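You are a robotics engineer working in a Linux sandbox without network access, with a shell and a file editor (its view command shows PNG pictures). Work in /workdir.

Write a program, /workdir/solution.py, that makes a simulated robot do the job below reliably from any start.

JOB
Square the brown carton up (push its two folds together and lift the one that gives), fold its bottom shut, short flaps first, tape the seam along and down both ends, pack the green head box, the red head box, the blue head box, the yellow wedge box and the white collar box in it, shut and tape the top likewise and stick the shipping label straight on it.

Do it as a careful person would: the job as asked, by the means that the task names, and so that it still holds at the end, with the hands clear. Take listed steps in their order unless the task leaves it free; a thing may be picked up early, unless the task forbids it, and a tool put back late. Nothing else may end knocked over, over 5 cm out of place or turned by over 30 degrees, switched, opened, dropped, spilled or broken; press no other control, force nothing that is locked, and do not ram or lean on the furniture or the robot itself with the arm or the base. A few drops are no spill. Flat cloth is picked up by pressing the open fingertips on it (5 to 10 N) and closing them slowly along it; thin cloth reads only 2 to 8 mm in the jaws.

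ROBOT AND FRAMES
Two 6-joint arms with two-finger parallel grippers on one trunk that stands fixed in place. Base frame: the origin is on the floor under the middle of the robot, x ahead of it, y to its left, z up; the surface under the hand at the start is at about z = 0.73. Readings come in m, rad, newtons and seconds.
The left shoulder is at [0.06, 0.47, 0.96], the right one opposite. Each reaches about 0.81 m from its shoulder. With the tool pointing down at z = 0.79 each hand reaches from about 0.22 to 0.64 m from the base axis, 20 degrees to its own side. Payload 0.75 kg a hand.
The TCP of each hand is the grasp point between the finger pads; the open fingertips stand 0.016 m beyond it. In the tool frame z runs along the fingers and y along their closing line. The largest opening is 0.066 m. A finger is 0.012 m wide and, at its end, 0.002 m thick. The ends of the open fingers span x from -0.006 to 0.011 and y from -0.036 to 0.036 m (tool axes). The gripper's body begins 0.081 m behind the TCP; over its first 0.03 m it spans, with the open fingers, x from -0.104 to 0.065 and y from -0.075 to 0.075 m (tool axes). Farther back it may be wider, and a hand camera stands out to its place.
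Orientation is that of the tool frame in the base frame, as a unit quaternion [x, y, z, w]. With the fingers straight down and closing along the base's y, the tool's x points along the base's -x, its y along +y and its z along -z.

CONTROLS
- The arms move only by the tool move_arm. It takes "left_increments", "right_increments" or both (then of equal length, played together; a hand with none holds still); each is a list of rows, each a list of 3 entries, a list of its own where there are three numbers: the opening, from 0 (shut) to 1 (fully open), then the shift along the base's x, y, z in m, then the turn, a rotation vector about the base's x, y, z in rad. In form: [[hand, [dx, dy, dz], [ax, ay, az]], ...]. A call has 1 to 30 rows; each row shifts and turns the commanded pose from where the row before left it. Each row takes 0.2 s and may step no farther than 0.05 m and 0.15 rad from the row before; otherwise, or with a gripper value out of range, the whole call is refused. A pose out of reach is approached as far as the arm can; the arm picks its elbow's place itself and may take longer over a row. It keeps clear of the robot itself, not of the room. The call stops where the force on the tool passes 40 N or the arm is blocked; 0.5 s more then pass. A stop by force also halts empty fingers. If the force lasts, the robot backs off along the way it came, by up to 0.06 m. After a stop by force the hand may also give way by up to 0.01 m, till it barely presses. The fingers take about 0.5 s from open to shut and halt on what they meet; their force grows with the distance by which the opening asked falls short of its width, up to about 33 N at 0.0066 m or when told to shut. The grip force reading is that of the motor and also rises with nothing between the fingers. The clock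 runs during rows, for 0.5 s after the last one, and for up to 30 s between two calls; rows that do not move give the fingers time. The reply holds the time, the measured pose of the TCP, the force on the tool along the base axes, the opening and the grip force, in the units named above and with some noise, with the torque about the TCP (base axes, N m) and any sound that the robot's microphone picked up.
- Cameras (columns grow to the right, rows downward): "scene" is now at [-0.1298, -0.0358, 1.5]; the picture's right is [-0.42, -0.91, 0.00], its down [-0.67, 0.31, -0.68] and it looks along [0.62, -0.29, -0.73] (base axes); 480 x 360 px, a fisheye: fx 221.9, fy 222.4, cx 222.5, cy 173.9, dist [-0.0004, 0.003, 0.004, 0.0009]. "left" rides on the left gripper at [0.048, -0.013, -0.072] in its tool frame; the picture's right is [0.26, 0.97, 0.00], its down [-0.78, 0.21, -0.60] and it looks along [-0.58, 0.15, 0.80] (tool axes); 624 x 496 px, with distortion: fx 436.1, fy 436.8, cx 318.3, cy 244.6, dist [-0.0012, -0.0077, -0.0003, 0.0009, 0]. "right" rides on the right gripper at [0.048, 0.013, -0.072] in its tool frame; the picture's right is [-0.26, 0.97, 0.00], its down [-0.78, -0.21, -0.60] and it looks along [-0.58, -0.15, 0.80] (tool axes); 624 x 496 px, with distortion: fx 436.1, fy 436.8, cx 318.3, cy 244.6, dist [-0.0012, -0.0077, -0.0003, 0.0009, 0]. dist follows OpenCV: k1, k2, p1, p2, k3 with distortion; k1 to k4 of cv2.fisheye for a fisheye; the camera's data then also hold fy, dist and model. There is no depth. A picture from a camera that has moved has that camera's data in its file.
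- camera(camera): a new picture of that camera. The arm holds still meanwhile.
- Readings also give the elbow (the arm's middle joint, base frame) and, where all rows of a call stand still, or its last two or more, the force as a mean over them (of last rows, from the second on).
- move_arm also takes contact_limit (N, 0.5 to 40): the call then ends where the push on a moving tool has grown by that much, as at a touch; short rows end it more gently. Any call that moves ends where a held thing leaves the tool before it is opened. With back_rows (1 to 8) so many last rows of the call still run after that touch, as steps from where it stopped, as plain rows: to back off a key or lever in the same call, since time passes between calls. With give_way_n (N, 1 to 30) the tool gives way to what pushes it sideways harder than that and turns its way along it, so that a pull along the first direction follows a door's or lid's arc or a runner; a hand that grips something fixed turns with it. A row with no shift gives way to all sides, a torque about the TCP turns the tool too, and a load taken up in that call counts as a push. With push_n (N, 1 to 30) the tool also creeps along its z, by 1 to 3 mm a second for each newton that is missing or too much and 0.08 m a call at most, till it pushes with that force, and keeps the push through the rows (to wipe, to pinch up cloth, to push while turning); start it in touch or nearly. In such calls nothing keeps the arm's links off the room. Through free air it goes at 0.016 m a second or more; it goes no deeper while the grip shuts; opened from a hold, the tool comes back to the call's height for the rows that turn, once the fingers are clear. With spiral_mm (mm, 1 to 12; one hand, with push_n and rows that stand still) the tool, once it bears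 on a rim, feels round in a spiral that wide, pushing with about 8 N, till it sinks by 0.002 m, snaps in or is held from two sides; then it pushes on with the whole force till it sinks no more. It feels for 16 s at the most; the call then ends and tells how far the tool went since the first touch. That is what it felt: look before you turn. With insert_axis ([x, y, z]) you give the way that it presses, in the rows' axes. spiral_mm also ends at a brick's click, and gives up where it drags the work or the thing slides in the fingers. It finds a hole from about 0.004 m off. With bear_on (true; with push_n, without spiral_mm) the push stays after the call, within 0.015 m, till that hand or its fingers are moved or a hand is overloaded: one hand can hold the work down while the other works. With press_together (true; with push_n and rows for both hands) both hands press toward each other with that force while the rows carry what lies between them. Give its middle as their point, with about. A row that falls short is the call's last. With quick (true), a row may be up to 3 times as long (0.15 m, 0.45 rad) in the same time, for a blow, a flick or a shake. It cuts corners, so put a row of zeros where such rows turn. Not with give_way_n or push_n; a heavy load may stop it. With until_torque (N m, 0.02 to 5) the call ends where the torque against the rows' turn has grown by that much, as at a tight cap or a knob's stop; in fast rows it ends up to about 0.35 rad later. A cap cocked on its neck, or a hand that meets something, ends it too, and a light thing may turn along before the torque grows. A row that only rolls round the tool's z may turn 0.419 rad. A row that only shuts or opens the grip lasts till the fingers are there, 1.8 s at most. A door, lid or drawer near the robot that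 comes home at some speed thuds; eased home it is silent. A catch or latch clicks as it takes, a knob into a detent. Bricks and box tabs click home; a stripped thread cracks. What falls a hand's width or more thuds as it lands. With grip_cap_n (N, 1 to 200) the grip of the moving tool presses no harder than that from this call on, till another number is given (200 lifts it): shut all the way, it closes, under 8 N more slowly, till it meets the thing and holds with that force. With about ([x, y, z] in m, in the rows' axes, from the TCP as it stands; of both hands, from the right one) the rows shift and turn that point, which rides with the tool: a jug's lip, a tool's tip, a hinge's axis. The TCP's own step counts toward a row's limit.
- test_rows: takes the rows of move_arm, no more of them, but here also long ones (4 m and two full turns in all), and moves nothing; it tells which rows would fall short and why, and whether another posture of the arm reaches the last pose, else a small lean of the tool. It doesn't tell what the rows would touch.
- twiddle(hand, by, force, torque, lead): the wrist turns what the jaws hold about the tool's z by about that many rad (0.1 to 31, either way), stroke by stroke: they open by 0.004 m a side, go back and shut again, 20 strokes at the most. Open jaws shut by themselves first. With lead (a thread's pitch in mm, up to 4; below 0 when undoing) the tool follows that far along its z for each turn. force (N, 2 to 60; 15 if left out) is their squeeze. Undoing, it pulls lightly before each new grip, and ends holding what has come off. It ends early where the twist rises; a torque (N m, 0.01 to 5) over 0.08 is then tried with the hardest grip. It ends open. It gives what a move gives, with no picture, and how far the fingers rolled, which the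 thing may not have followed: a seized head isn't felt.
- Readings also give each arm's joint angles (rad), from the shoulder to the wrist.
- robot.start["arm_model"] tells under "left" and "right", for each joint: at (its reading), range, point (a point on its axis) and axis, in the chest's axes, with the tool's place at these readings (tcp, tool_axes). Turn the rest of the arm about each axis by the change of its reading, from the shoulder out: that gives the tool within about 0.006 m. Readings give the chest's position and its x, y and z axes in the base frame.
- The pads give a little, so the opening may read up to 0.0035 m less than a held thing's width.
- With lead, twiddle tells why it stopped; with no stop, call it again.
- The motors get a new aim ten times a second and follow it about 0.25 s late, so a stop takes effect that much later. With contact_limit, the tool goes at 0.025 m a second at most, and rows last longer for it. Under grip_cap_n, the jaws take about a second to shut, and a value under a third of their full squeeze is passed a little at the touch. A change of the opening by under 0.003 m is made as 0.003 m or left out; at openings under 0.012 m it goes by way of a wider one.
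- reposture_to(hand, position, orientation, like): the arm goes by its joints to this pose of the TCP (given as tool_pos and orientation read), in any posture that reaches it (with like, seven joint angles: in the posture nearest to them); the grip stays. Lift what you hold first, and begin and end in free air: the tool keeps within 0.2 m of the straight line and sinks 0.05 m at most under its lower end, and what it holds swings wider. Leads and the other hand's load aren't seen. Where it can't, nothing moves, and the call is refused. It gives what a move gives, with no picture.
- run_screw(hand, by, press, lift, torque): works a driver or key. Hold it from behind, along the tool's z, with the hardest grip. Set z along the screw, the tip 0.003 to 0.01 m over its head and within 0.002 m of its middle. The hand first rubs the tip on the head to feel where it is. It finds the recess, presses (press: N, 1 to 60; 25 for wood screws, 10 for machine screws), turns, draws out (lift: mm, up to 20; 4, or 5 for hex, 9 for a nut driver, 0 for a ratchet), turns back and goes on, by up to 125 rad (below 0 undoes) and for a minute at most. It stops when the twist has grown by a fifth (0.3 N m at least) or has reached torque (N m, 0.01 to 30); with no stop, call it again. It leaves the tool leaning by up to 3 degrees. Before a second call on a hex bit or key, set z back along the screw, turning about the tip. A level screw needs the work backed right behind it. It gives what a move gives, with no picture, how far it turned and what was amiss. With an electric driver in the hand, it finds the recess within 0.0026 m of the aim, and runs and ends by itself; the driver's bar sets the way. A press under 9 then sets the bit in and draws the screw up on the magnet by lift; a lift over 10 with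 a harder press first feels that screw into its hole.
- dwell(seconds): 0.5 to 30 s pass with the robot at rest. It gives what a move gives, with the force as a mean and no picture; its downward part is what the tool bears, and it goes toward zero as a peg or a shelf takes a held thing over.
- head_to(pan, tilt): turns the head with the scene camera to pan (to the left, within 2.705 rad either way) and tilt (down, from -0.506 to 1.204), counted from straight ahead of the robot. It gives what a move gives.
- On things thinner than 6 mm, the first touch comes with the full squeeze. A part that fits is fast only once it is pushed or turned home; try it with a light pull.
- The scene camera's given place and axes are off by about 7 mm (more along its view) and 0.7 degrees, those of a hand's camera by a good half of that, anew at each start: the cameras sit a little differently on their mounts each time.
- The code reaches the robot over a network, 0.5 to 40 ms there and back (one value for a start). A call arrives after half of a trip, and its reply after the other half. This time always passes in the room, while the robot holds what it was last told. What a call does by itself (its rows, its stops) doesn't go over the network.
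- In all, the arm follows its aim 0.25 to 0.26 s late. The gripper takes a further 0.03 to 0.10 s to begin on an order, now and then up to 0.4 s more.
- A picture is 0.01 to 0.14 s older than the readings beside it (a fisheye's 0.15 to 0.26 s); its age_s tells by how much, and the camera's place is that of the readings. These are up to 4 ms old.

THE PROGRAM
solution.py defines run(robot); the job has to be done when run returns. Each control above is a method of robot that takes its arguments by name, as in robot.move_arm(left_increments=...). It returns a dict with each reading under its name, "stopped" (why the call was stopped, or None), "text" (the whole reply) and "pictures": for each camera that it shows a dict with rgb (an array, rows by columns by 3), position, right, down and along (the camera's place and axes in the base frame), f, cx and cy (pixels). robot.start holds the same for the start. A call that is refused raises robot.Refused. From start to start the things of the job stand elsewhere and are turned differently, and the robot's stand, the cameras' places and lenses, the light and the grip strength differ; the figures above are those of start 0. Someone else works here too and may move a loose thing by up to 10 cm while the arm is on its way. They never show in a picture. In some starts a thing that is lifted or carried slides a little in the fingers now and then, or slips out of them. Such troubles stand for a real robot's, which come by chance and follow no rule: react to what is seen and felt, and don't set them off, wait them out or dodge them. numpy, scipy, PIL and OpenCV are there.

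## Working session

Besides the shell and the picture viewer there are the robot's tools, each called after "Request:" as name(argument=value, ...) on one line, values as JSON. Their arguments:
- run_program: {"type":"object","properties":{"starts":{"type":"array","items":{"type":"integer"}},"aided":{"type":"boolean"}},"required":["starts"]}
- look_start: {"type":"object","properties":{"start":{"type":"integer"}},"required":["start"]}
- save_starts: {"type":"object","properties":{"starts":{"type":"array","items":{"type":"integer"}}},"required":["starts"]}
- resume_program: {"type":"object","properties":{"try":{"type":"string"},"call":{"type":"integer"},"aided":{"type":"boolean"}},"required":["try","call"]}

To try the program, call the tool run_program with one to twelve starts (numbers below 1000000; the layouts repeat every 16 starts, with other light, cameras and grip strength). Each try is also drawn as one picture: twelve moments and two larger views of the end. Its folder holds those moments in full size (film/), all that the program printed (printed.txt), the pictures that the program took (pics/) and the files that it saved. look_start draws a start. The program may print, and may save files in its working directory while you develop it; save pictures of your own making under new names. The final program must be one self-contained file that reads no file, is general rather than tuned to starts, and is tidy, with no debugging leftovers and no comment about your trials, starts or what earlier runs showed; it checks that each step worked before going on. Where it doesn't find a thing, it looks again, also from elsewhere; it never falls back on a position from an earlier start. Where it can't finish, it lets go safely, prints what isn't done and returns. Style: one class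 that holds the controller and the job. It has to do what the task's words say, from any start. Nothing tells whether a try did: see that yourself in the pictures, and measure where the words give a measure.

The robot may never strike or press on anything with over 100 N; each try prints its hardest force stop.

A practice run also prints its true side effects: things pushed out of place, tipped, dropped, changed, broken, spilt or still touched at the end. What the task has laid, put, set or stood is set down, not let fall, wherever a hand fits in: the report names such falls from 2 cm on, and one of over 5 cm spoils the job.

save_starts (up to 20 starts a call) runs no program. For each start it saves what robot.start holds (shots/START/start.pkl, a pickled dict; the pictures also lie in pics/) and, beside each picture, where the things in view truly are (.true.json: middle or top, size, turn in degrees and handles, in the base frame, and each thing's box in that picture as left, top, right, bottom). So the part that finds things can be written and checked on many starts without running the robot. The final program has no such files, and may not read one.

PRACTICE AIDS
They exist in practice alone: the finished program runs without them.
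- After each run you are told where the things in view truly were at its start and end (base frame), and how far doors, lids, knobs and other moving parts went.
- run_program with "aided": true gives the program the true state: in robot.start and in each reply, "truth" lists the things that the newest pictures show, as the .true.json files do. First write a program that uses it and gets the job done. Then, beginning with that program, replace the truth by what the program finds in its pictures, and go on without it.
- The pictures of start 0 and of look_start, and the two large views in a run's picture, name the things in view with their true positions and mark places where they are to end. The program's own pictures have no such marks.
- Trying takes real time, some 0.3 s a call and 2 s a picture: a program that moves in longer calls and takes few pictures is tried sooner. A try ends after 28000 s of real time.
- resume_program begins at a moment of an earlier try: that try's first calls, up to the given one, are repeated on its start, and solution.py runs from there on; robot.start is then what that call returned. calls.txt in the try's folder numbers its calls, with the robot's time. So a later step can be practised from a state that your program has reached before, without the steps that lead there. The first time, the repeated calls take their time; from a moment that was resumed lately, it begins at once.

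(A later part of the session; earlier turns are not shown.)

```bash
cd /workdir; ls; ls dev runs | head -100; wc -l dev/*.py; cat dev/base.py
```

```text
dev
mont.py
p.sh
pics
runs
shots
solution.py
start0
tmp
tools_view.py
v.sh
z.sh
dev:
base.py
dry.py
harness.py
job.py
plot.py
stub.py
vis.py
x.py

runs:
002_start1
003_start0
004_start0
005_start0
006_start0
006_start12
007_start0
008_start0
009_start0
010_start0
011_start0
012_start0
013_start0
014_start0
015_start0
016_start0
017_start0
018_start0
019_start0
020_start0
021_start0
022_start0
023_start0
024_start0
025_start0
026_start0
027_start0
028_start0
029_start0
030_start0
031_start0
032_start0
033_start0
034_start0
035_start0
036_start0
037_start0
038_start0
039_start0
040_start0
041_start0
042_start0
043_start0
  233 dev/base.py
   39 dev/dry.py
   95 dev/harness.py
   97 dev/job.py
   15 dev/plot.py
    7 dev/stub.py
   93 dev/vis.py
   15 dev/x.py
  594 total
import numpy as np, cv2, math
from scipy.spatial.transform import Rotation as Rot

HANDS=('left','right')
UP=np.array([0.,0.,1.])
def unit(v):
    v=np.asarray(v,float); return v/np.linalg.norm(v)
def rot(axis,deg): return Rot.from_rotvec(unit(axis)*np.radians(deg)).as_matrix()
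def cs(d): return math.cos(math.radians(d)),math.sin(math.radians(d))
def rx(d): c,s=cs(d); return np.array([[1,0,0],[0,c,-s],[0,s,c]])
def ry(d): c,s=cs(d); return np.array([[c,0,s],[0,1,0],[-s,0,c]])
def rz(d): c,s=cs(d); return np.array([[c,-s,0],[s,c,0],[0,0,1]])
def rotvec(R): return Rot.from_matrix(R).as_rotvec()
def expm(v): return Rot.from_rotvec(v).as_matrix()
def pose(p=(0,0,0),R=None):
    T=np.eye(4); T[:3,3]=p
    if R is not None: T[:3,:3]=R
    return T
def inv(T): return pose(-T[:3,:3].T@T[:3,3],T[:3,:3].T)
def apply(T,p): return np.asarray(p,float)@T[:3,:3].T+T[:3,3]
def blend(A,B,s): return pose(A[:3,3]+s*(B[:3,3]-A[:3,3]),expm(s*rotvec(B[:3,:3]@A[:3,:3].T))@A[:3,:3])
def aim(heading,tilt=0,roll=0):
    """tool orientation: straight down, leaned by tilt so that the fingers point toward heading, rolled about its z"""
    return rz(heading)@ry(180-tilt)@rz(roll)
SH={'left':np.array([.06,.47,.96]),'right':np.array([.06,-.47,.96])}
SG={'left':-1,'right':1}
L1,L2,L3,A0=.3059,.3,.1997,.1957
LIM=np.array([[-3.054,3.054],[-1.815,1.2217],[.035,3.106],[-3.054,3.054],[-1.8326,2.199],[-3.054,3.054]])
def fk(h,q,full=False):
    s=SG[h]; d=np.degrees(q)
    R1=rz(s*d[0]); e=SH[h]+R1@ry(d[1]+np.degrees(A0))@[0,0,L1]
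    R3=R1@ry(d[1]+d[2]); w=e+R3@[0,0,L2]
    R5=R3@rz(s*d[3])@ry(d[4]); R=R5@rz(s*d[5])
    T=pose(w+R[:,2]*L3,R)
    if full: return T,np.array([SH[h],SH[h],e,e,w,w]),np.array([s*UP,R1[:,1],R1[:,1],s*R3[:,2],R5[:,1],s*R[:,2]])
    return T
def ik(h,T,near=None,flip=None):
    s=SG[h]; w=T[:3,3]-T[:3,2]*L3-SH[h]
    psi=np.arctan2(w[1],w[0]); r=np.hypot(w[0],w[1]); D=np.hypot(r,w[2])
    if D>L1+L2-1e-4: return None
    a=np.arctan2(r,w[2]); t2=a-np.arccos((L1*L1+D*D-L2*L2)/(2*L1*D)); t3=a+np.arccos((L2*L2+D*D-L1*L1)/(2*L2*D))
    M=(rz(np.degrees(psi))@ry(np.degrees(t3))).T@T[:3,:3]
    out=[]
    for f in ((1,-1) if flip is None else (flip,)):
        q5=f*np.arccos(np.clip(M[2,2],-1,1)); q4=np.arctan2(f*M[1,2],f*M[0,2]); q6=np.arctan2(f*M[2,1],-f*M[2,0])
        q=np.array([s*psi,t2-A0,t3-t2+A0,s*q4,q5,s*q6])
        if near is not None:
            for i in (3,5): q[i]+=2*np.pi*np.round((near[i]-q[i])/(2*np.pi))
        out.append(q)
    if near is None: return min(out,key=lambda q:abs(q[3]))
    return min(out,key=lambda q:np.abs(q-near).sum())
def margin(q):
    return -1 if q is None else float(np.min(np.minimum(q-LIM[:,0],LIM[:,1]-q)))

def cam_pose(pic): return pose(pic['position'],np.column_stack([pic['right'],pic['down'],pic['along']]))
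def project(pic,P,T=None):
    T=cam_pose(pic) if T is None else T
    c=apply(inv(T),np.atleast_2d(P)); d=pic['dist']
    if pic['model']=='fisheye':
        r=np.hypot(c[:,0],c[:,1])+1e-12; t=np.arctan2(r,c[:,2]); k=t*(1+d[0]*t**2+d[1]*t**4+d[2]*t**6+d[3]*t**8)/r
        x,y=c[:,0]*k,c[:,1]*k
    else:
        z=np.maximum(c[:,2],1e-3); u,v=c[:,0]/z,c[:,1]/z; r2=np.minimum(u*u+v*v,2.); k=1+d[0]*r2+d[1]*r2**2+d[4]*r2**3
        x=u*k+2*d[2]*u*v+d[3]*(r2+2*u*u); y=v*k+d[2]*(r2+2*v*v)+2*d[3]*u*v
    return np.column_stack([pic['cx']+pic['f']*x,pic['cy']+pic['fy']*y])
def rays(pic,px,T=None):
    T=cam_pose(pic) if T is None else T
    K=np.array([[pic['f'],0,pic['cx']],[0,pic['fy'],pic['cy']],[0,0,1]]); px=np.asarray(px,float).reshape(-1,1,2)
    D=np.asarray(pic['dist'],float)
    n=(cv2.fisheye.undistortPoints(px,K,D) if pic['model']=='fisheye' else cv2.undistortPoints(px,K,D)).reshape(-1,2)
    v=np.column_stack([n,np.ones(len(n))]); v/=np.linalg.norm(v,axis=1)[:,None]
    return v@T[:3,:3].T
def on_level(pic,px,z,T=None):
    T=cam_pose(pic) if T is None else T
    v=rays(pic,px,T); return T[:3,3]+v*((z-T[2,3])/v[:,2])[:,None]

FLEX=np.array([0,.0002,.0005,.006,.005,0])
KP=np.array([75.,260,150,38,95,40])
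def sag(h,q):
    T,pts,ax=fk(h,q,True); e,w=pts[2],pts[4]
    ms=[(0.8,SH[h]+(e-SH[h])*.7,1),(0.7,(e+w)/2,2),(1.0,w+T[:3,2]*.085-T[:3,0]*.008,5)]
    return FLEX*np.array([sum(np.cross(p-pts[j],[0,0,-9.81*m])@ax[j] for m,p,l in ms if l>=j) for j in range(6)])
OTHER={'left':'right','right':'left'}
def span(lo,hi): lo,hi=np.array(lo),np.array(hi); return pose((lo+hi)/2),(hi-lo)/2
ROOM=[span((-1,-2,0),(2,2,.73)),span((-1,-.6,0),(.168,.6,.83)),span((-1,-.2,0),(-.03,.2,1.7))]
FINGER=np.array([[.0035,.002,.011,.006],[.002,.006,-.005,.01],[0,.011,-.025,.015],[-.003,.016,-.05,.02]])
PALM=np.array([[x,y,-.095,.022] for x in(-.02,.01) for y in(-.055,-.028,0,.028,.055)]+[[-.085,0,-.108,.034],[-.05,0,-.12,.025],[.05,.013,-.08,.018],[.05,-.013,-.08,.018],[0,0,-.135,.04],[0,0,-.17,.04],[0,0,-.2,.045]])
def hand_balls(width):
    f=FINGER+[0,width/2,0,0]; return np.vstack([f,f*[1,-1,1,1],PALM])
def body(h,q,width,load=None):
    T,pts,_=fk(h,q,True); b=hand_balls(width) if load is None else np.vstack([hand_balls(width),load])
    u=np.linspace(0,1,7)[:-1,None]
    return np.vstack([apply(T,b[:,:3]),pts[2]+u*(pts[4]-pts[2]),pts[0]+u[4:]*(pts[2]-pts[0])]),np.r_[b[:,3],[.055,.045,.04,.04,.04,.04,.05,.05]]
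STRIDE=np.array([1,1,.8,.45,.45,.3])
def plan(qa,qb,gap,room):
    """a joint-space way that keeps its distance; near the ends as much as they allow"""
    ga,gb=gap(qa),gap(qb); dist=lambda a,b:np.linalg.norm((a-b)*STRIDE,axis=-1)
    def free(a,b):
        for u in np.linspace(0,1,int(dist(a,b)/.03)+2)[1:]:
            q=a+(b-a)*u
            if gap(q)<min(room,ga-.002+.08*dist(q,qa),gb-.002+.08*dist(q,qb)): return False
        return True
    if free(qa,qb): return [qa,qb]
    rng=np.random.default_rng(0); trees=[([qa],[0]),([qb],[0])]
    for it in range(3000):
        q=qa+(qb-qa)*rng.random()+rng.normal(size=6)*(.25+it*.001)/STRIDE**.5; q=np.clip(q,LIM[:,0]+.1,LIM[:,1]-.1)
        if qa[4]*qb[4]>0 and q[4]*np.sign(qa[4])<.3 or abs(q[4])<.3: continue
        ends=[]
        for nodes,parents in trees:
            i=int(dist(np.array(nodes),q).argmin()); near=nodes[i]+(q-nodes[i])*min(1,.15/dist(nodes[i],q))
            if free(nodes[i],q): nodes.append(q); parents.append(i); ends.append(len(nodes)-1)
            elif abs(near[4])>.15 and free(nodes[i],near): nodes.append(near); parents.append(i)
        if len(ends)==2: break
    else: return None
    halves=[]
    for (nodes,parents),i in zip(trees,ends):
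        halves.append([nodes[i]])
        while i: i=parents[i]; halves[-1].append(nodes[i])
    way=halves[0][::-1]+halves[1][1:]
    for _ in range(25):
        u,v=np.sort(rng.random(2))*(len(way)-1); i,j=int(u),int(v); a=way[i]+(way[i+1]-way[i])*(u-i); b=way[j]+(way[j+1]-way[j])*(v-j)
        if i<j and min(abs(a[4]),abs(b[4]))>.15 and free(a,b): way=way[:i+1]+[a,b]+way[j+1:]
    out=[way[0]]; i=0
    while i<len(way)-1:
        i=next((j for j in range(len(way)-1,i+1,-1) if free(way[i],way[j])),i+1); out.append(way[i])
    return out
class Base:
    def __init__(s,robot):
        s.robot=robot; s.now=robot.start; s.load={h:None for h in HANDS}; s.push={h:np.zeros(3) for h in HANDS}; s.point={h:np.array([.0035,0,.017]) for h in HANDS}; s.weight={h:np.zeros(4) for h in HANDS}
        s.off={h:np.zeros(6) for h in HANDS}; s.mount={h:np.zeros(6) for h in HANDS+('scene',)}
        s.sent={h:s.read(h) for h in HANDS}; s.goal={h:s.tool(h) for h in HANDS}; s.grip={h:1. for h in HANDS}; s.trim={h:np.zeros(6) for h in HANDS}
    def read(s,h): return pose(s.now[h+'_tool_pos'],Rot.from_quat(s.now[h+'_orientation']).as_matrix())
    def joints(s,h): return np.delete(np.array(s.now[h+'_joint angles']),2)
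    def error(s,h,q): return fk(h,q+s.off[h]+sag(h,q))@inv(fk(h,q))
    def torques(s,h,q):
        T,pts,ax=fk(h,q,True); loads=[(s.point[h],s.push[h]),(s.weight[h][:3],UP*s.weight[h][3])]
        return sum((np.cross(apply(T,p)-pts,F)*ax).sum(1) for p,F in loads)
    def lead(s,h,q): return fk(h,q+s.torques(h,q)*(1/KP+FLEX))@inv(fk(h,q))
    def tool(s,h): q=s.joints(h); return fk(h,q+s.off[h]+sag(h,q)-FLEX*s.torques(h,q))@inv(fk(h,q))@s.read(h)
    def force(s,h): return np.array(s.now[h+'_wrist_force'])
    def width(s,h): return s.now[h+'_width']
    def look(s,c):
        p=s.robot.camera(camera=c)['pictures'][c]; T=cam_pose(p)
        if c!='scene': T=s.error(c,s.joints(c))@T
        p['T']=T@pose(s.mount[c][:3],expm(s.mount[c][3:])); return p
    def move(s,left=None,right=None,speed=.2,turn=.6,grips=None,wait=0,keep=False,push=None,**kw):
        """paths: a pose or a list of poses per hand (same count)"""
        paths={h:([p] if isinstance(p,np.ndarray) else list(p)) for h,p in (('left',left),('right',right)) if p is not None}
        if not keep:
            for h in paths: s.trim[h]=np.zeros(6)
        s.grip.update(grips or {})
        for h in grips or {}:
            if h not in paths: paths[h]=[s.goal[h]]*max([len(p) for p in paths.values()]+[1])
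        paths={h:[s.goal[h]]+p for h,p in paths.items()}
        n=len(next(iter(paths.values())))
        want={h:np.vstack([s.push[h],np.broadcast_to((push or {}).get(h,np.zeros(3)),(n-1,3))]) for h in paths}
        cost=[max(max(np.linalg.norm(p[i+1][:3,3]-p[i][:3,3])/(speed*.2),np.linalg.norm(rotvec(p[i+1][:3,:3]@p[i][:3,:3].T))/(turn*.2),np.linalg.norm(want[h][i+1]-want[h][i])/3,1e-6) for h,p in paths.items()) for i in range(n-1)]
        cum=np.r_[0,np.cumsum(cost)]; m=int(np.ceil(cum[-1]))
        us=np.interp(np.linspace(0,cum[-1],m+1)[1:],cum,np.arange(n))
        steps={h:[blend(p[min(int(u),n-2)],p[min(int(u),n-2)+1],u-min(int(u),n-2)) for u in us]+[p[-1]]*wait for h,p in paths.items()}
        for k in range(0,m+wait,30):
            rows={}
            for h,st in steps.items():
                prev=s.sent[h]; r=[]; q=s.joints(h)
                for G,u in zip(st[k:k+30],np.r_[us,[n-1]*wait][k:]):
                    q2=ik(h,G,q); q=q if q2 is None else q2; s.push[h]=np.array([np.interp(u,np.arange(n),w) for w in want[h].T])
                    T=s.lead(h,q)@inv(s.error(h,q))@G; T=pose(T[:3,3]+s.trim[h][:3],expm(s.trim[h][3:])@T[:3,:3])
                    d=T[:3,3]-prev[:3,3]; a=rotvec(T[:3,:3]@prev[:3,:3].T)
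                    d*=min(1,.0499/(np.linalg.norm(d)+1e-9)); a*=min(1,.149/(np.linalg.norm(a)+1e-9))
                    r.append([s.grip[h],d.tolist(),a.tolist()]); prev=pose(prev[:3,3]+d,expm(a)@prev[:3,:3])
                rows[h+'_increments']=r; s.sent[h]=prev; s.goal[h]=G
            s.now=s.robot.move_arm(**rows,**kw)
            why=s.now['stopped'] or next((k for k in s.now if 'out of reach' in k),None)
            if why:
                for h in steps: s.sent[h]=s.read(h); s.goal[h]=s.tool(h); s.trim[h]=np.zeros(6); s.push[h]=np.zeros(3)
                return why
    def swing(s,h,G,flip=None,**kw):
        q=ik(h,G,flip=flip); return s.travel(h,[ik(h,s.sent[h],s.joints(h)),q-s.off[h]-sag(h,q)],G,**kw)
    def travel(s,h,way,G,rate=.65,speed=.22):
        """joint-space move; a straight wrist is crossed by the wrist's pitch alone"""
        qs=[way[0]]
        for b in way[1:]:
            a=qs[-1]
            if a[4]*b[4]<0:
                m=a+(b-a)*a[4]/(a[4]-b[4]); d=np.eye(6)[4]*np.sign(a[4])*.15; qs+=[m+d,m-d]
            qs.append(b)
        rows=[]
        def flush():
            while rows:
                s.now=s.robot.move_arm(**{h+'_increments':rows[:30]}); del rows[:30]
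                why=s.now['stopped'] or next((k for k in s.now if 'out of reach' in k),None)
                if why: s.sent[h]=s.read(h); s.goal[h]=s.tool(h); return why
        s.trim[h]=np.zeros(6)
        for a,b in zip(qs,qs[1:]):
            if a[4]*b[4]<0:
                why=flush()
                if why: return why
                T=fk(h,b); s.now=s.robot.reposture_to(hand=h,position=T[:3,3].tolist(),orientation=Rot.from_matrix(T[:3,:3]).as_quat().tolist(),like=np.insert(b,2,0).tolist()); s.sent[h]=T; continue
            P=[fk(h,a+(b-a)*u) for u in np.linspace(0,1,21)]
            n=int(max(np.abs(b-a).max()/.2,20*max(max(np.linalg.norm(B[:3,3]-A[:3,3])/(speed*.2),np.linalg.norm(rotvec(B[:3,:3]@A[:3,:3].T))/(rate*.2)) for A,B in zip(P,P[1:]))))+1
            for i in range(n):
                T=fk(h,a+(b-a)*(i+1)/n); A=s.sent[h]; rows.append([s.grip[h],(T[:3,3]-A[:3,3]).tolist(),rotvec(T[:3,:3]@A[:3,:3].T).tolist()]); s.sent[h]=T
        s.goal[h]=G; return flush()
    def anchor(s,h,T=None):
        T=s.sent[h] if T is None else T; q=ik(h,T,s.joints(h))
        s.now=s.robot.reposture_to(hand=h,position=T[:3,3].tolist(),orientation=Rot.from_matrix(T[:3,:3]).as_quat().tolist(),like=np.insert(q,2,0).tolist()); s.sent[h]=T; s.goal[h]=s.error(h,q)@T; s.trim[h]=np.zeros(6)
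    def obstacles(s): return list(ROOM)
    def clearance(s,h):
        o=OTHER[h]; boxes=s.obstacles(); Ti=np.array([inv(T) for T,_ in boxes]); H=np.array([b for _,b in boxes])
        Po,ro=body(o,s.joints(o)+s.off[o],s.width(o),s.load[o]); w=max(s.width(h),s.grip[h]*.066)
        def gap(q):
            P,r=body(h,q,w,s.load[h]); d=np.abs(np.einsum('bij,nj->bni',Ti[:,:3,:3],P)+Ti[:,None,:3,3])-H[:,None]
            a=(np.linalg.norm(np.maximum(d,0),axis=2)+np.minimum(d.max(2),0)-r).min()
            return min(a,(np.linalg.norm(P[:,None]-Po,axis=2)-r[:,None]-ro).min()-.01)
        return gap
    def go(s,h,G,flip=1,room=.025,**kw):
        qa=ik(h,s.sent[h],s.joints(h)); qa=(s.joints(h) if qa is None else qa); qb=ik(h,G,flip=flip)
        assert margin(qb)>0,('unreachable',h,G[:3,3],qb if qb is None else np.degrees(qb))
        s.push[h]=np.zeros(3); shift=lambda q:s.off[h]+sag(h,q)-s.torques(h,q)*(1/KP+FLEX)
        way=plan(qa+shift(qa),qb,s.clearance(h),room); assert way,('no way',h)
        return s.travel(h,[qa]+[q-shift(q) for q in way[1:]],G,**kw)
    def miss(s,h):
        T=s.tool(h); G=s.goal[h]; return np.r_[G[:3,3]-T[:3,3],rotvec(G[:3,:3]@T[:3,:3].T)]
    def settle(s,*hands,tol=.002,n=3):
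        for k in range(n):
            hs=[h for h in hands if np.linalg.norm(s.miss(h)[:3])>tol]
            if not hs: return
            for h in hs: s.trim[h]=s.trim[h]+s.miss(h)*.8
            s.move(**{h:s.goal[h] for h in hs},keep=True,push=dict(s.push))
def sh(T,d): return pose(T[:3,3]+d,T[:3,:3])
def joint_path(h,qa,qb,n=12): return [fk(h,qa+(qb-qa)*s) for s in np.linspace(0,1,n+1)[1:]]
CAM={'left':([.048,-.013,-.072],[-.58,.15,.80]),'right':([.048,.013,-.072],[-.58,-.15,.80])}
def eye(h,target,dist,R): return pose(np.asarray(target,float)-R@(np.array(CAM[h][0])+dist*unit(CAM[h][1])),R)
```

```bash
cd /workdir; cat dev/job.py; cat dev/harness.py; cat dev/x.py; cat dev/dry.py; cat dev/stub.py
```

```text
from base import *
from harness import *
import vis
X,Y=np.eye(3)[:2]
TIP=(.0035,0,.017)
def lowest(C,slabs):
    return min(apply(C@S,np.array([[a,b,c] for a in(-1,1) for b in(-1,1) for c in(-1,1)])*h)[:,2].min() for _,S,h in slabs)
def bounds(C,slabs):
    P=np.vstack([apply(S,np.array([[a,b,c] for a in(-1,1) for b in(-1,1) for c in(-1,1)])*h) for _,S,h in slabs]); T,h=span(P.min(0),P.max(0)); return C@T,h
class Job(Base):
    def obstacles(s):
        return ROOM+[bounds(s.C,vis.carton(s.shear,s.flaps)),span((.5,-.12,.7),(.66,.03,.81)),span((.62,-.7,.7),(.9,-.2,1.0)),span((.2,.05,.7),(.7,.35,.77))]+([] if s.load['right'] is not None else [span((.24,-.63,.7),(.58,-.48,.79))])
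    def see(s):
        s.look('scene'); s.C,s.shear,s.flaps=true_carton(s.robot); return s.C
    def rim(s):
        """frame on the upper rim of the standing carton: x along the seam toward the left, z up"""
        C=s.C; x=C[:3,0]*np.sign(C[1,0]); return pose(C[:3,3]+UP*.048,rz(np.degrees(np.arctan2(x[1],x[0]))))
    def ok(s,why):
        assert not why,why
    def tumble(s,to,slabs,start=0,turn=90,opening=1.,up=0):
        C=s.C; a=C[:3,0]*np.sign(C[1,0]); F=pose(C[:3,3]+UP*up,rz(np.degrees(np.arctan2(a[1],a[0]))-90)); held=inv(F)@C
        def hands(F,ang,p):
            return {h:F@pose(R=ry(start+ang))@tip(-SG[h]*Y*(.1135-p*(1 if h=='left' else 1.5)),aim(90*SG[h],90-25*np.cos(np.radians(start+ang)),0),(0,0,.017)) for h in HANDS}
        far=hands(F,0,-.04)
        s.ok(s.move(**{h:sh(s.goal[h],UP*.03+Y*SG[h]*-.1) for h in HANDS},grips={h:opening for h in HANDS}))
        for h in HANDS: s.ok(s.swing(h,sh(far[h],UP*.1+Y*SG[h]*-.02),1))
        s.ok(s.move(**far))
        s.ok(s.move(**hands(F,0,-.008),speed=.1)); s.settle(*HANDS); s.rep('beside')
        s.ok(s.move(**hands(F,0,.008),speed=.04,keep=True,wait=1)); s.look('scene'); s.rep('squeezed')
        path=[]
        for u in np.linspace(0,1,10):
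            G=blend(F,pose([to[0],to[1],F[2,3]],rz(to[2])),u); G[2,3]+=.73+(.012 if 0<u<1 else .002)-lowest(G@pose(R=ry(turn*u))@held,slabs); path.append(hands(G,turn*u,.008))
        s.ok(s.move(**{h:[p[h] for p in path[:5]] for h in HANDS},speed=.08,turn=.4,keep=True)); s.look('scene'); s.rep('half')
        s.ok(s.move(**{h:[p[h] for p in path[5:]] for h in HANDS},speed=.08,turn=.4,keep=True,wait=1)); s.look('scene'); s.rep('down')
        s.ok(s.move(**hands(G,turn,-.03),speed=.05,keep=True)); s.rep('off')
    def stand(s,to):
        C=s.C; slabs=vis.carton(s.shear); S=C@dict((n,T) for n,T,_ in slabs)['rb']; t=S[:3,0]*np.sign(S[2,0]); ax=C[:3,2]
        z=unit(ax-t); x=unit(-ax-t); G=pose(S[:3,3]-ax*(.038-.014)+t*.02,np.column_stack([x,np.cross(z,x),z]))
        s.ok(s.move(right=sh(s.goal['right'],UP*.05),grips={'right':.7}))
        s.ok(s.swing('right',sh(G,-z*.06+UP*.06),1)); s.ok(s.move(right=sh(G,-z*.05))); s.settle('right')
        s.ok(s.move(right=G,speed=.08,keep=True)); s.rep('at flap')
        s.ok(s.move(grips={'right':0},wait=4,keep=True)); s.look('scene'); s.rep('shut')
        F=pose(C[:3,3],rz(np.degrees(np.arctan2(ax[1],ax[0])))); held=inv(F)@C; hand=inv(F)@G; path=[]
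        for u in np.linspace(0,1,13)[1:]:
            P=blend(F,pose([to[0],to[1],F[2,3]],rz(to[2])),u)@pose(R=ry(90*u)); P[2,3]+=.73+(.008 if u<1 else .002)-lowest(P@held,slabs); path.append(P@hand)
        for k in (0,4,8):
            s.ok(s.move(right=path[k:k+4],speed=.1,turn=.4,keep=True,wait=k//8)); s.look('scene'); s.rep(k)
        s.ok(s.move(grips={'right':.5},wait=3,keep=True)); s.ok(s.move(right=sh(path[-1],-path[-1][:3,2]*.06),keep=True))
    def short(s,h,a,r=.03,out=0):
        g=-SG[h]; f=np.radians(a); p=np.array([g*(.112-r*np.sin(f)+.004*np.cos(f)+out),0,-.004+r*np.cos(f)+.003*np.sin(f)])
        return s.W@tip(p,aim(180 if g>0 else 0,np.interp(a,[0,90,130],[35,20,0]),-90 if g>0 else 90))
    def long(s,h,side,a,r=.06,x=0.):
        g=-SG[h]; f=np.radians(a); p=np.array([x,side*(.075-r*np.sin(f)+.006*np.cos(f)),r*np.cos(f)+.003*np.sin(f)])
        return s.W@tip(p,aim(180 if g>0 else 0,45,0))
    def hold(s,x,z,tilt=45): return s.W@tip([x,0,z],aim(180,tilt,0))
ROL=np.array([.231,-.0326,0])
GUN=np.array([[u,0,0,.016] for u in (-.055,-.03,0,.03,.06)]+[[.1285+.03*np.cos(a),.026+.03*np.sin(a),z,.027] for a in np.arange(6)*1.047 for z in(-.008,.008)]+[[.2,-.02,z,.022] for z in(-.015,.015)]+[[.231,-.0326,z,.014] for z in (-.018,0,.018)])
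def gun(p,t,psi):
    """gun pose with its roller at p, its nose leaned by psi from straight down toward the travel t"""
    f=np.radians(psi); u=-UP*np.cos(f)+t*np.sin(f); v=-UP*np.sin(f)-t*np.cos(f); Rg=np.column_stack([u,v,np.cross(u,v)])
    return pose(np.asarray(p)-Rg@ROL,Rg)
def gunkit(R,J,hands=('right',)):
    rep=reporter(R,J,hands); dry='Dry' in str(R.r)
    at=lambda x,z,psi,y=0:gun(apply(J.W,[x,y,z]),J.W[:3,0],psi)@inv(J.TG)
    def see(tag,left=False):
        J.see(); rep(tag); G=true_gun(R,J.tool('right')@J.TG)
        if G is not None and not dry: J.TG=inv(J.tool('right'))@G
        J.point['right']=apply(J.TG,ROL); G=inv(J.W)@J.tool('right')@J.TG
        print('    roller',(apply(G,ROL)*1000).round(),'axis',G[:3,2].round(2),'psi',np.degrees(np.arctan2(G[0,0],-G[2,0])).round(),J.now['right_torque'],[t['name'] for t in R.truth if 'tape' in t['name']][1:])
        if left: J.look('left')
    return rep,at,see
def flip(J,to,rep,F=10):
    slabs=vis.carton(J.shear,J.flaps); A=J.rim()@pose([0,0,-.05]); held=inv(A@pose(R=rx(180)))@J.C
    def hands(A,ang,out): return {'left':A@pose(R=rx(ang))@tip([.1145+out,0,0],aim(180,90-33*np.cos(np.radians(ang)),0)),'right':A@tip([-.1145-out,0,0],aim(0,57,0))}
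    sq=lambda A:{h:A[:3,0]*SG[h]*F for h in HANDS}
    J.grip={'left':1.,'right':0.}
    for h in HANDS: J.ok(J.go(h,hands(A,180,.035)[h]))
    J.ok(J.move(**hands(A,180,.008),speed=.1)); J.settle(*HANDS); rep('beside')
    J.ok(J.move(**hands(A,180,0),speed=.03,keep=True,wait=1,push=sq(A))); J.look('scene'); rep('squeezed')
    path=[]
    for u in np.linspace(0,1,19):
        G=blend(A,pose([to[0],to[1],A[2,3]],rz(to[2])),u); ang=180*(1-u); G[2,3]+=.73+(.015 if u<1 else -.001)-lowest(G@pose(R=rx(ang))@held,slabs); path.append((hands(G,ang,0),sq(G)))
    for a,b in ((0,6),(6,13),(13,19)):
        J.ok(J.move(**{h:[p[h] for p,_ in path[a:b]] for h in HANDS},push={h:[f[h] for _,f in path[a:b]] for h in HANDS},speed=.08,turn=.4,keep=True)); J.look('scene'); rep(b)
    J.ok(J.move(**hands(G,0,.03),speed=.05,keep=True)); J.see(); rep('off')
def outer(J,h,side,a,r=.047,x=.03):
    g=-SG[h]; f=np.radians(a); p=np.array([g*x,side*(.077+r*np.sin(f)-.006*np.cos(f)),r*np.cos(f)+.003*np.sin(f)])
    return J.W@tip(p,aim(180 if g>0 else 0,22,0))
def splay(J,rep,top=100):
    S={'left':1,'right':-1}; J.W=J.rim(); J.grip={h:0 for h in HANDS}
    def F(h,a,r=.047): f=np.radians(a); return J.W[:3,:3]@[0,S[h]*np.cos(f),-np.sin(f)]*(.05+.23*f)/r
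    for h in HANDS: J.ok(J.go(h,sh(outer(J,h,S[h],-25),UP*.06)))
    J.ok(J.move(**{h:outer(J,h,S[h],-20) for h in HANDS},speed=.1)); J.settle(*HANDS); J.see(); rep('in')
    for a in (15,35,55,75,top):
        J.ok(J.move(**{h:outer(J,h,S[h],a) for h in HANDS},speed=.05,keep=True,push={h:F(h,a) for h in HANDS})); J.settle(*HANDS,tol=.005,n=2); J.see(); rep(a)
    J.robot.dwell(seconds=12)
    J.ok(J.move(**{h:[outer(J,h,S[h],75),outer(J,h,S[h],45),sh(outer(J,h,S[h],20),UP*.05)] for h in HANDS},speed=.06,keep=True)); J.see(); rep('free')
import pickle, os, time, glob, json, numpy as np
np.set_printoptions(precision=4,suppress=True,linewidth=160)
class Rec:
    """wraps the robot: logs every call with the job's state, for study and for resuming"""
    def __init__(s,robot,n0=0):
        s.r=robot; s.start=robot.start; s.Refused=robot.Refused; s.n=n0; s.job=None; s.truth=robot.start.get('truth'); s.f=open('log.pkl','wb'); s.t0=time.time()
    def __getattr__(s,name):
        fn=getattr(s.r,name)
        def call(**kw):
            r=fn(**kw); s.n+=1
            if 'truth' in r: s.truth=r['truth']
            pickle.dump((s.n,name,kw,r),s.f); s.f.flush()
            if r.get('stopped'): print(f'   [{s.n}] stopped:',r['stopped'])
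            for l in r['text'].split('\n'):
                if ('sound' in l or 'short' in l or 'heard' in l or 'note' in l) and name!='test_rows': print(f'   [{s.n}]',l.replace('out of reach, approached as far as the arm can','SHORT').replace('(1 is at the shoulder)','')[:160])
            return r
        return call
    def mark(s,job,name=''):
        d={k:v for k,v in job.__dict__.items() if k not in('robot',)}
        pickle.dump(d,open(f'state_{s.n}.pkl','wb')); print(f'== mark {name} call {s.n} t={job.now.get("time_s")} real={time.time()-s.t0:.0f}')
    def T(s): return {t['name']:t for t in s.truth or []}
    def carton(s):
        T=s.T(); o=[]
        if 'brown carton' in T:
            t=T['brown carton']; o.append('fw('+' '.join(f'{x*1000:.0f}' for x in t['centre'])+f") y{t['yaw']:.0f} t{t['tilt']}")
        elif 'brown carton inside' in T: t=T['brown carton inside']; o.append(f"in{t['top']} yaw{t['yaw']}")
        for n,t in sorted(T.items()):
            if n.startswith('brown carton') and 'now' in t and abs(t['now'])>=1.5 and 'right wall' not in n and 'back wall' not in n: o.append(''.join(w[0] for w in n.split()[2:4])+f":{t['now']:.0f}")
        return ' '.join(o)
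def restore(job,run,n):
    p=glob.glob(f'/workdir/runs/{run}*/state_{n}.pkl')[0]
    job.__dict__.update(pickle.load(open(p,'rb'))); job.robot.n=n
def load(run):
    p=glob.glob(f'/workdir/runs/{run}*/log.pkl')[0]; f=open(p,'rb'); o=[]
    while True:
        try: o.append(pickle.load(f))
        except EOFError: return o
def cal0(J):
    J.off['right']=np.radians([.5,-.4,.3,-1.7,-.2,-3.8]); J.off['left']=np.radians([0,-.1,.2,-.1,-.2,-.2])
    J.mount['right']=np.r_[.0005,.0027,.005,np.radians([-.49,.1,-.1])]; J.mount['left']=np.r_[.0023,-.001,-.0063,np.radians([-.66,-.07,-.17])]
    for h in J.goal: J.goal[h]=J.tool(h)
def reporter(R,J,hands=('left','right')):
    def rep(tag=''):
        f=lambda v,k=1000:' '.join(f'{x*k:.0f}' for x in v)
        print(R.n,tag,*[f"{h[0].upper()}({f(J.tool(h)[:3,3])}) e({f(-J.miss(h)[:3])}) F({f(J.force(h),1)}) w{J.width(h)*1000:.0f}" for h in hands],'|',R.carton())
    return rep
def tip(p,R,off=(.0035,0,.017)): 
    import base; return base.pose(np.asarray(p,float)-R@np.array(off),R)
def others(R,skip=('carton','box','label','feeder','leaflet','sheet')):
    for t in R.truth or []:
        if 'tape' in t['name'] or not any(k in t['name'] for k in skip): print('    ',{k:v for k,v in t.items() if k not in('box','foot_top_z')})
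def gunpose(R,J):
    t=R.T().get('red tape gun')
    if not t: return 'gun unseen'
    import base; Ti=base.inv(J.tool('right')); H=base.apply(Ti,t['handles'][0]); C=base.apply(Ti,t['centre']); d=C-H
    return f"gun tilt {t['tilt']} H({H[0]*1000:.0f} {H[1]*1000:.0f} {H[2]*1000:.0f}) droop {np.degrees(np.arcsin(d[2]/.0934)):.0f} twist {np.degrees(np.arctan2(d[1],d[0]))+10.3:.0f}"
def true_carton(R):
    """carton frame (x to the left wall, y to the back, z to the top), shear and flap angles from whatever parts the truth lists"""
    import base,vis; T=R.T(); names={'f':'front','r':'right','b':'back','l':'left'}
    sh=None
    for n,k in (('left',0),('right',0),('back',1)):
        t=T.get(f'brown carton {n} wall')
        if t: sh=180-t['now'] if k else t['now']
    fl={}
    for w in 'frbl':
        for e,en in (('b','bottom'),('t','top')):
            t=T.get(f'brown carton {names[w]} {en} flap')
            if t: fl[w+e]=t['now']
    A,B=[],[]
    for n,S,h in vis.carton(sh or 90,fl):
        key='brown carton' if n=='f' else f'brown carton {names[n[0]]} '+('wall' if len(n)==1 else ('bottom flap' if n[1]=='b' else 'top flap'))
        if key in T: A.append(S[:3,3]); B.append(T[key]['centre'])
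    A=np.array(A); B=np.array(B); U,_,V=np.linalg.svd((B-B.mean(0)).T@(A-A.mean(0))); Rm=U@np.diag([1,1,np.linalg.det(U@V)])@V
    return base.pose(B.mean(0)-Rm@A.mean(0),Rm),sh,fl
def cstate(R):
    try: C,sh,fl=true_carton(R)
    except Exception as e: return 'carton?'
    f=lambda v,k:' '.join(f'{x*k:.0f}' for x in v)
    return f"C({f(C[:3,3],1000)}) x({f(C[:3,0],100)}) z({f(C[:3,2],100)}) sh{sh} "+' '.join(f'{k}{v:.0f}' for k,v in fl.items() if abs(v)>1.5)
Rec.carton=cstate
def gunerr(R,J):
    t=R.T().get('red tape gun')
    if not t: return '  gun unseen'
    import base; Ti=base.inv(J.tool('right')@J.TG); H=base.apply(Ti,t['handles'][0]); C=base.apply(Ti,t['centre']); d=C-H
    return f"  gun H({H[0]*1000:.0f} {H[1]*1000:.0f} {H[2]*1000:.0f}) droop {-np.degrees(np.arcsin(d[2]/.0934)):.0f} twist {np.degrees(np.arctan2(d[1],d[0]))-10.3:.0f}"
def true_gun(R,guess):
    """gun pose (origin at the handle point) from the truth, near the guess"""
    import base; from scipy.optimize import least_squares
    t=R.T().get('red tape gun')
    if not t: return None
    Hd,C=np.array(t['handles'][0]),np.array(t['centre']); d=np.array([.0919,.0167,0]); half=np.array(t['size'])/2
    def res(x):
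        M=base.expm(x[3:])@guess[:3,:3]; p=x[:3]; e=np.abs(M[2])@half; c=p+M@d
        return np.r_[(p-Hd)/.0005,(c-C)/.0005,(np.degrees(np.arccos(M[2,2]))-t['tilt'])/.5,(2*e-np.diff(t['foot_top_z']))/.002,x[3:]/.3]
    x=least_squares(res,np.r_[Hd,0,0,0]).x; return base.pose(x[:3],base.expm(x[3:])@guess[:3,:3])
from job import *
def run(robot):
    R=Rec(robot); J=Job(R); restore(J,'042',215); rep,at,see=gunkit(R,J,HANDS); J.see(); J.flaps.update(rb=93,lb=93)
    A=J.rim()@pose([0,.055,-.06]); P=inv(J.C)@A
    hands=lambda A,out=0:{h:A@tip([-SG[h]*(.1145+out),0,0],aim(180 if h=='left' else 0,75,0)) for h in HANDS}
    def slip(tag):
        J.C=true_carton(R)[0]; rep(tag); print('     tips in carton',[(apply(inv(J.C@P)@J.tool(h),TIP)*1000).round() for h in HANDS])
    J.grip={h:0. for h in HANDS}; sq=lambda F:{h:A[:3,0]*SG[h]*F for h in HANDS}
    for h in HANDS: J.ok(J.go(h,hands(A,.035)[h]))
    J.ok(J.move(**hands(A,.008),speed=.1)); J.settle(*HANDS); J.look('scene'); slip('beside'); R.mark(J)
    J.ok(J.move(**hands(A),speed=.03,keep=True,wait=1,push=sq(10))); slip('squeezed')
    for k in range(1,7):
        J.ok(J.move(**hands(sh(A,UP*.015*k-A[:3,1]*.002*k*k)),speed=.05,keep=True,push=sq(10))); slip(k)
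    for k in range(3): R.dwell(seconds=2); slip('dwell')
    J.look('scene')
"""ideal-kinematics stand-in for the robot: python3 dev/dry.py  (uses the restore(...) in x.py)"""
import sys,re,os,copy; sys.dont_write_bytecode=True; sys.path.insert(0,'/workdir/dev')
from base import *
import harness
class Dry:
    class Refused(Exception): pass
    def __init__(s,run,n):
        import pickle,glob
        st=pickle.load(open(glob.glob(f'/workdir/runs/{run}*/state_{n}.pkl')[0],'rb')); s.state=dict(st['now']); s.cmd=dict(st['sent']); s.pics={}
        for k,name,kw,r in harness.load(run):
            if k<=n:
                s.pics.update(r.get('pictures') or {})
                if 'truth' in r: s.state['truth']=r['truth']
        s.start=s.state
    def q(s,h): return np.delete(np.array(s.state[h+'_joint angles']),2)
    def put(s,h,T,q):
        s.state=dict(s.state); s.cmd[h]=T; s.state[h+'_tool_pos']=T[:3,3]; s.state[h+'_orientation']=Rot.from_matrix(T[:3,:3]).as_quat(); s.state[h+'_joint angles']=np.insert(q,2,0); s.state['stopped']=None; s.state['text']=''
    def move_arm(s,**kw):
        for h in HANDS:
            for i,(g,d,a) in enumerate(kw.get(h+'_increments',[])):
                assert np.linalg.norm(d)<=.05 and np.linalg.norm(a)<=.15,(d,a)
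                T=pose(s.cmd[h][:3,3]+d,expm(a)@s.cmd[h][:3,:3]); q0=s.q(h); q=ik(h,T,q0,np.sign(q0[4]))
                assert margin(q)>0,('DRY out of reach',h,i,T[:3,3],None if q is None else np.degrees(q).round())
                if np.abs(q-q0).max()>.6: print('DRY jump',h,np.degrees(q0).round(),np.degrees(q).round())
                s.put(h,T,q); s.state[h+'_width']=g*.066
        return s.state
    def reposture_to(s,hand,position,orientation,like):
        T=pose(position,Rot.from_quat(orientation).as_matrix()); s.put(hand,T,ik(hand,T,np.delete(like,2))); return s.state
    def camera(s,camera): return dict(s.state,text='',pictures={camera:dict(s.pics.get(camera) or dict(position=np.zeros(3),right=[1,0,0],down=[0,1,0],along=[0,0,1]))})
    def dwell(s,**kw): return s.state
    def head_to(s,**kw): return s.state
if __name__=='__main__':
    run,n=re.search(r"restore\(J,'(\w+)',(\d+)\)",open('/workdir/dev/x.py').read()).groups()
    os.makedirs('/tmp/dry',exist_ok=True); os.chdir('/tmp/dry'); import x,io,contextlib
    b=io.StringIO()
    try:
        with contextlib.redirect_stdout(b): x.run(Dry(run,int(n)))
        print('dry ok')
    finally: print('\n'.join(l for l in b.getvalue().split('\n') if 'DRY' in l or l.startswith('#') or len(sys.argv)>1))
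import sys; sys.dont_write_bytecode=True; sys.path.insert(0,'/workdir/dev')
def run(robot):
    import shutil,traceback; shutil.copy('/workdir/dev/x.py','x.py')
    import x
    try: x.run(robot)
    except Exception as e: print('FAILED',repr(e)[:300],[f'{f.name}:{f.lineno}' for f in traceback.extract_tb(e.__traceback__)][1:])
    finally: print(' '*1500+'.')
```

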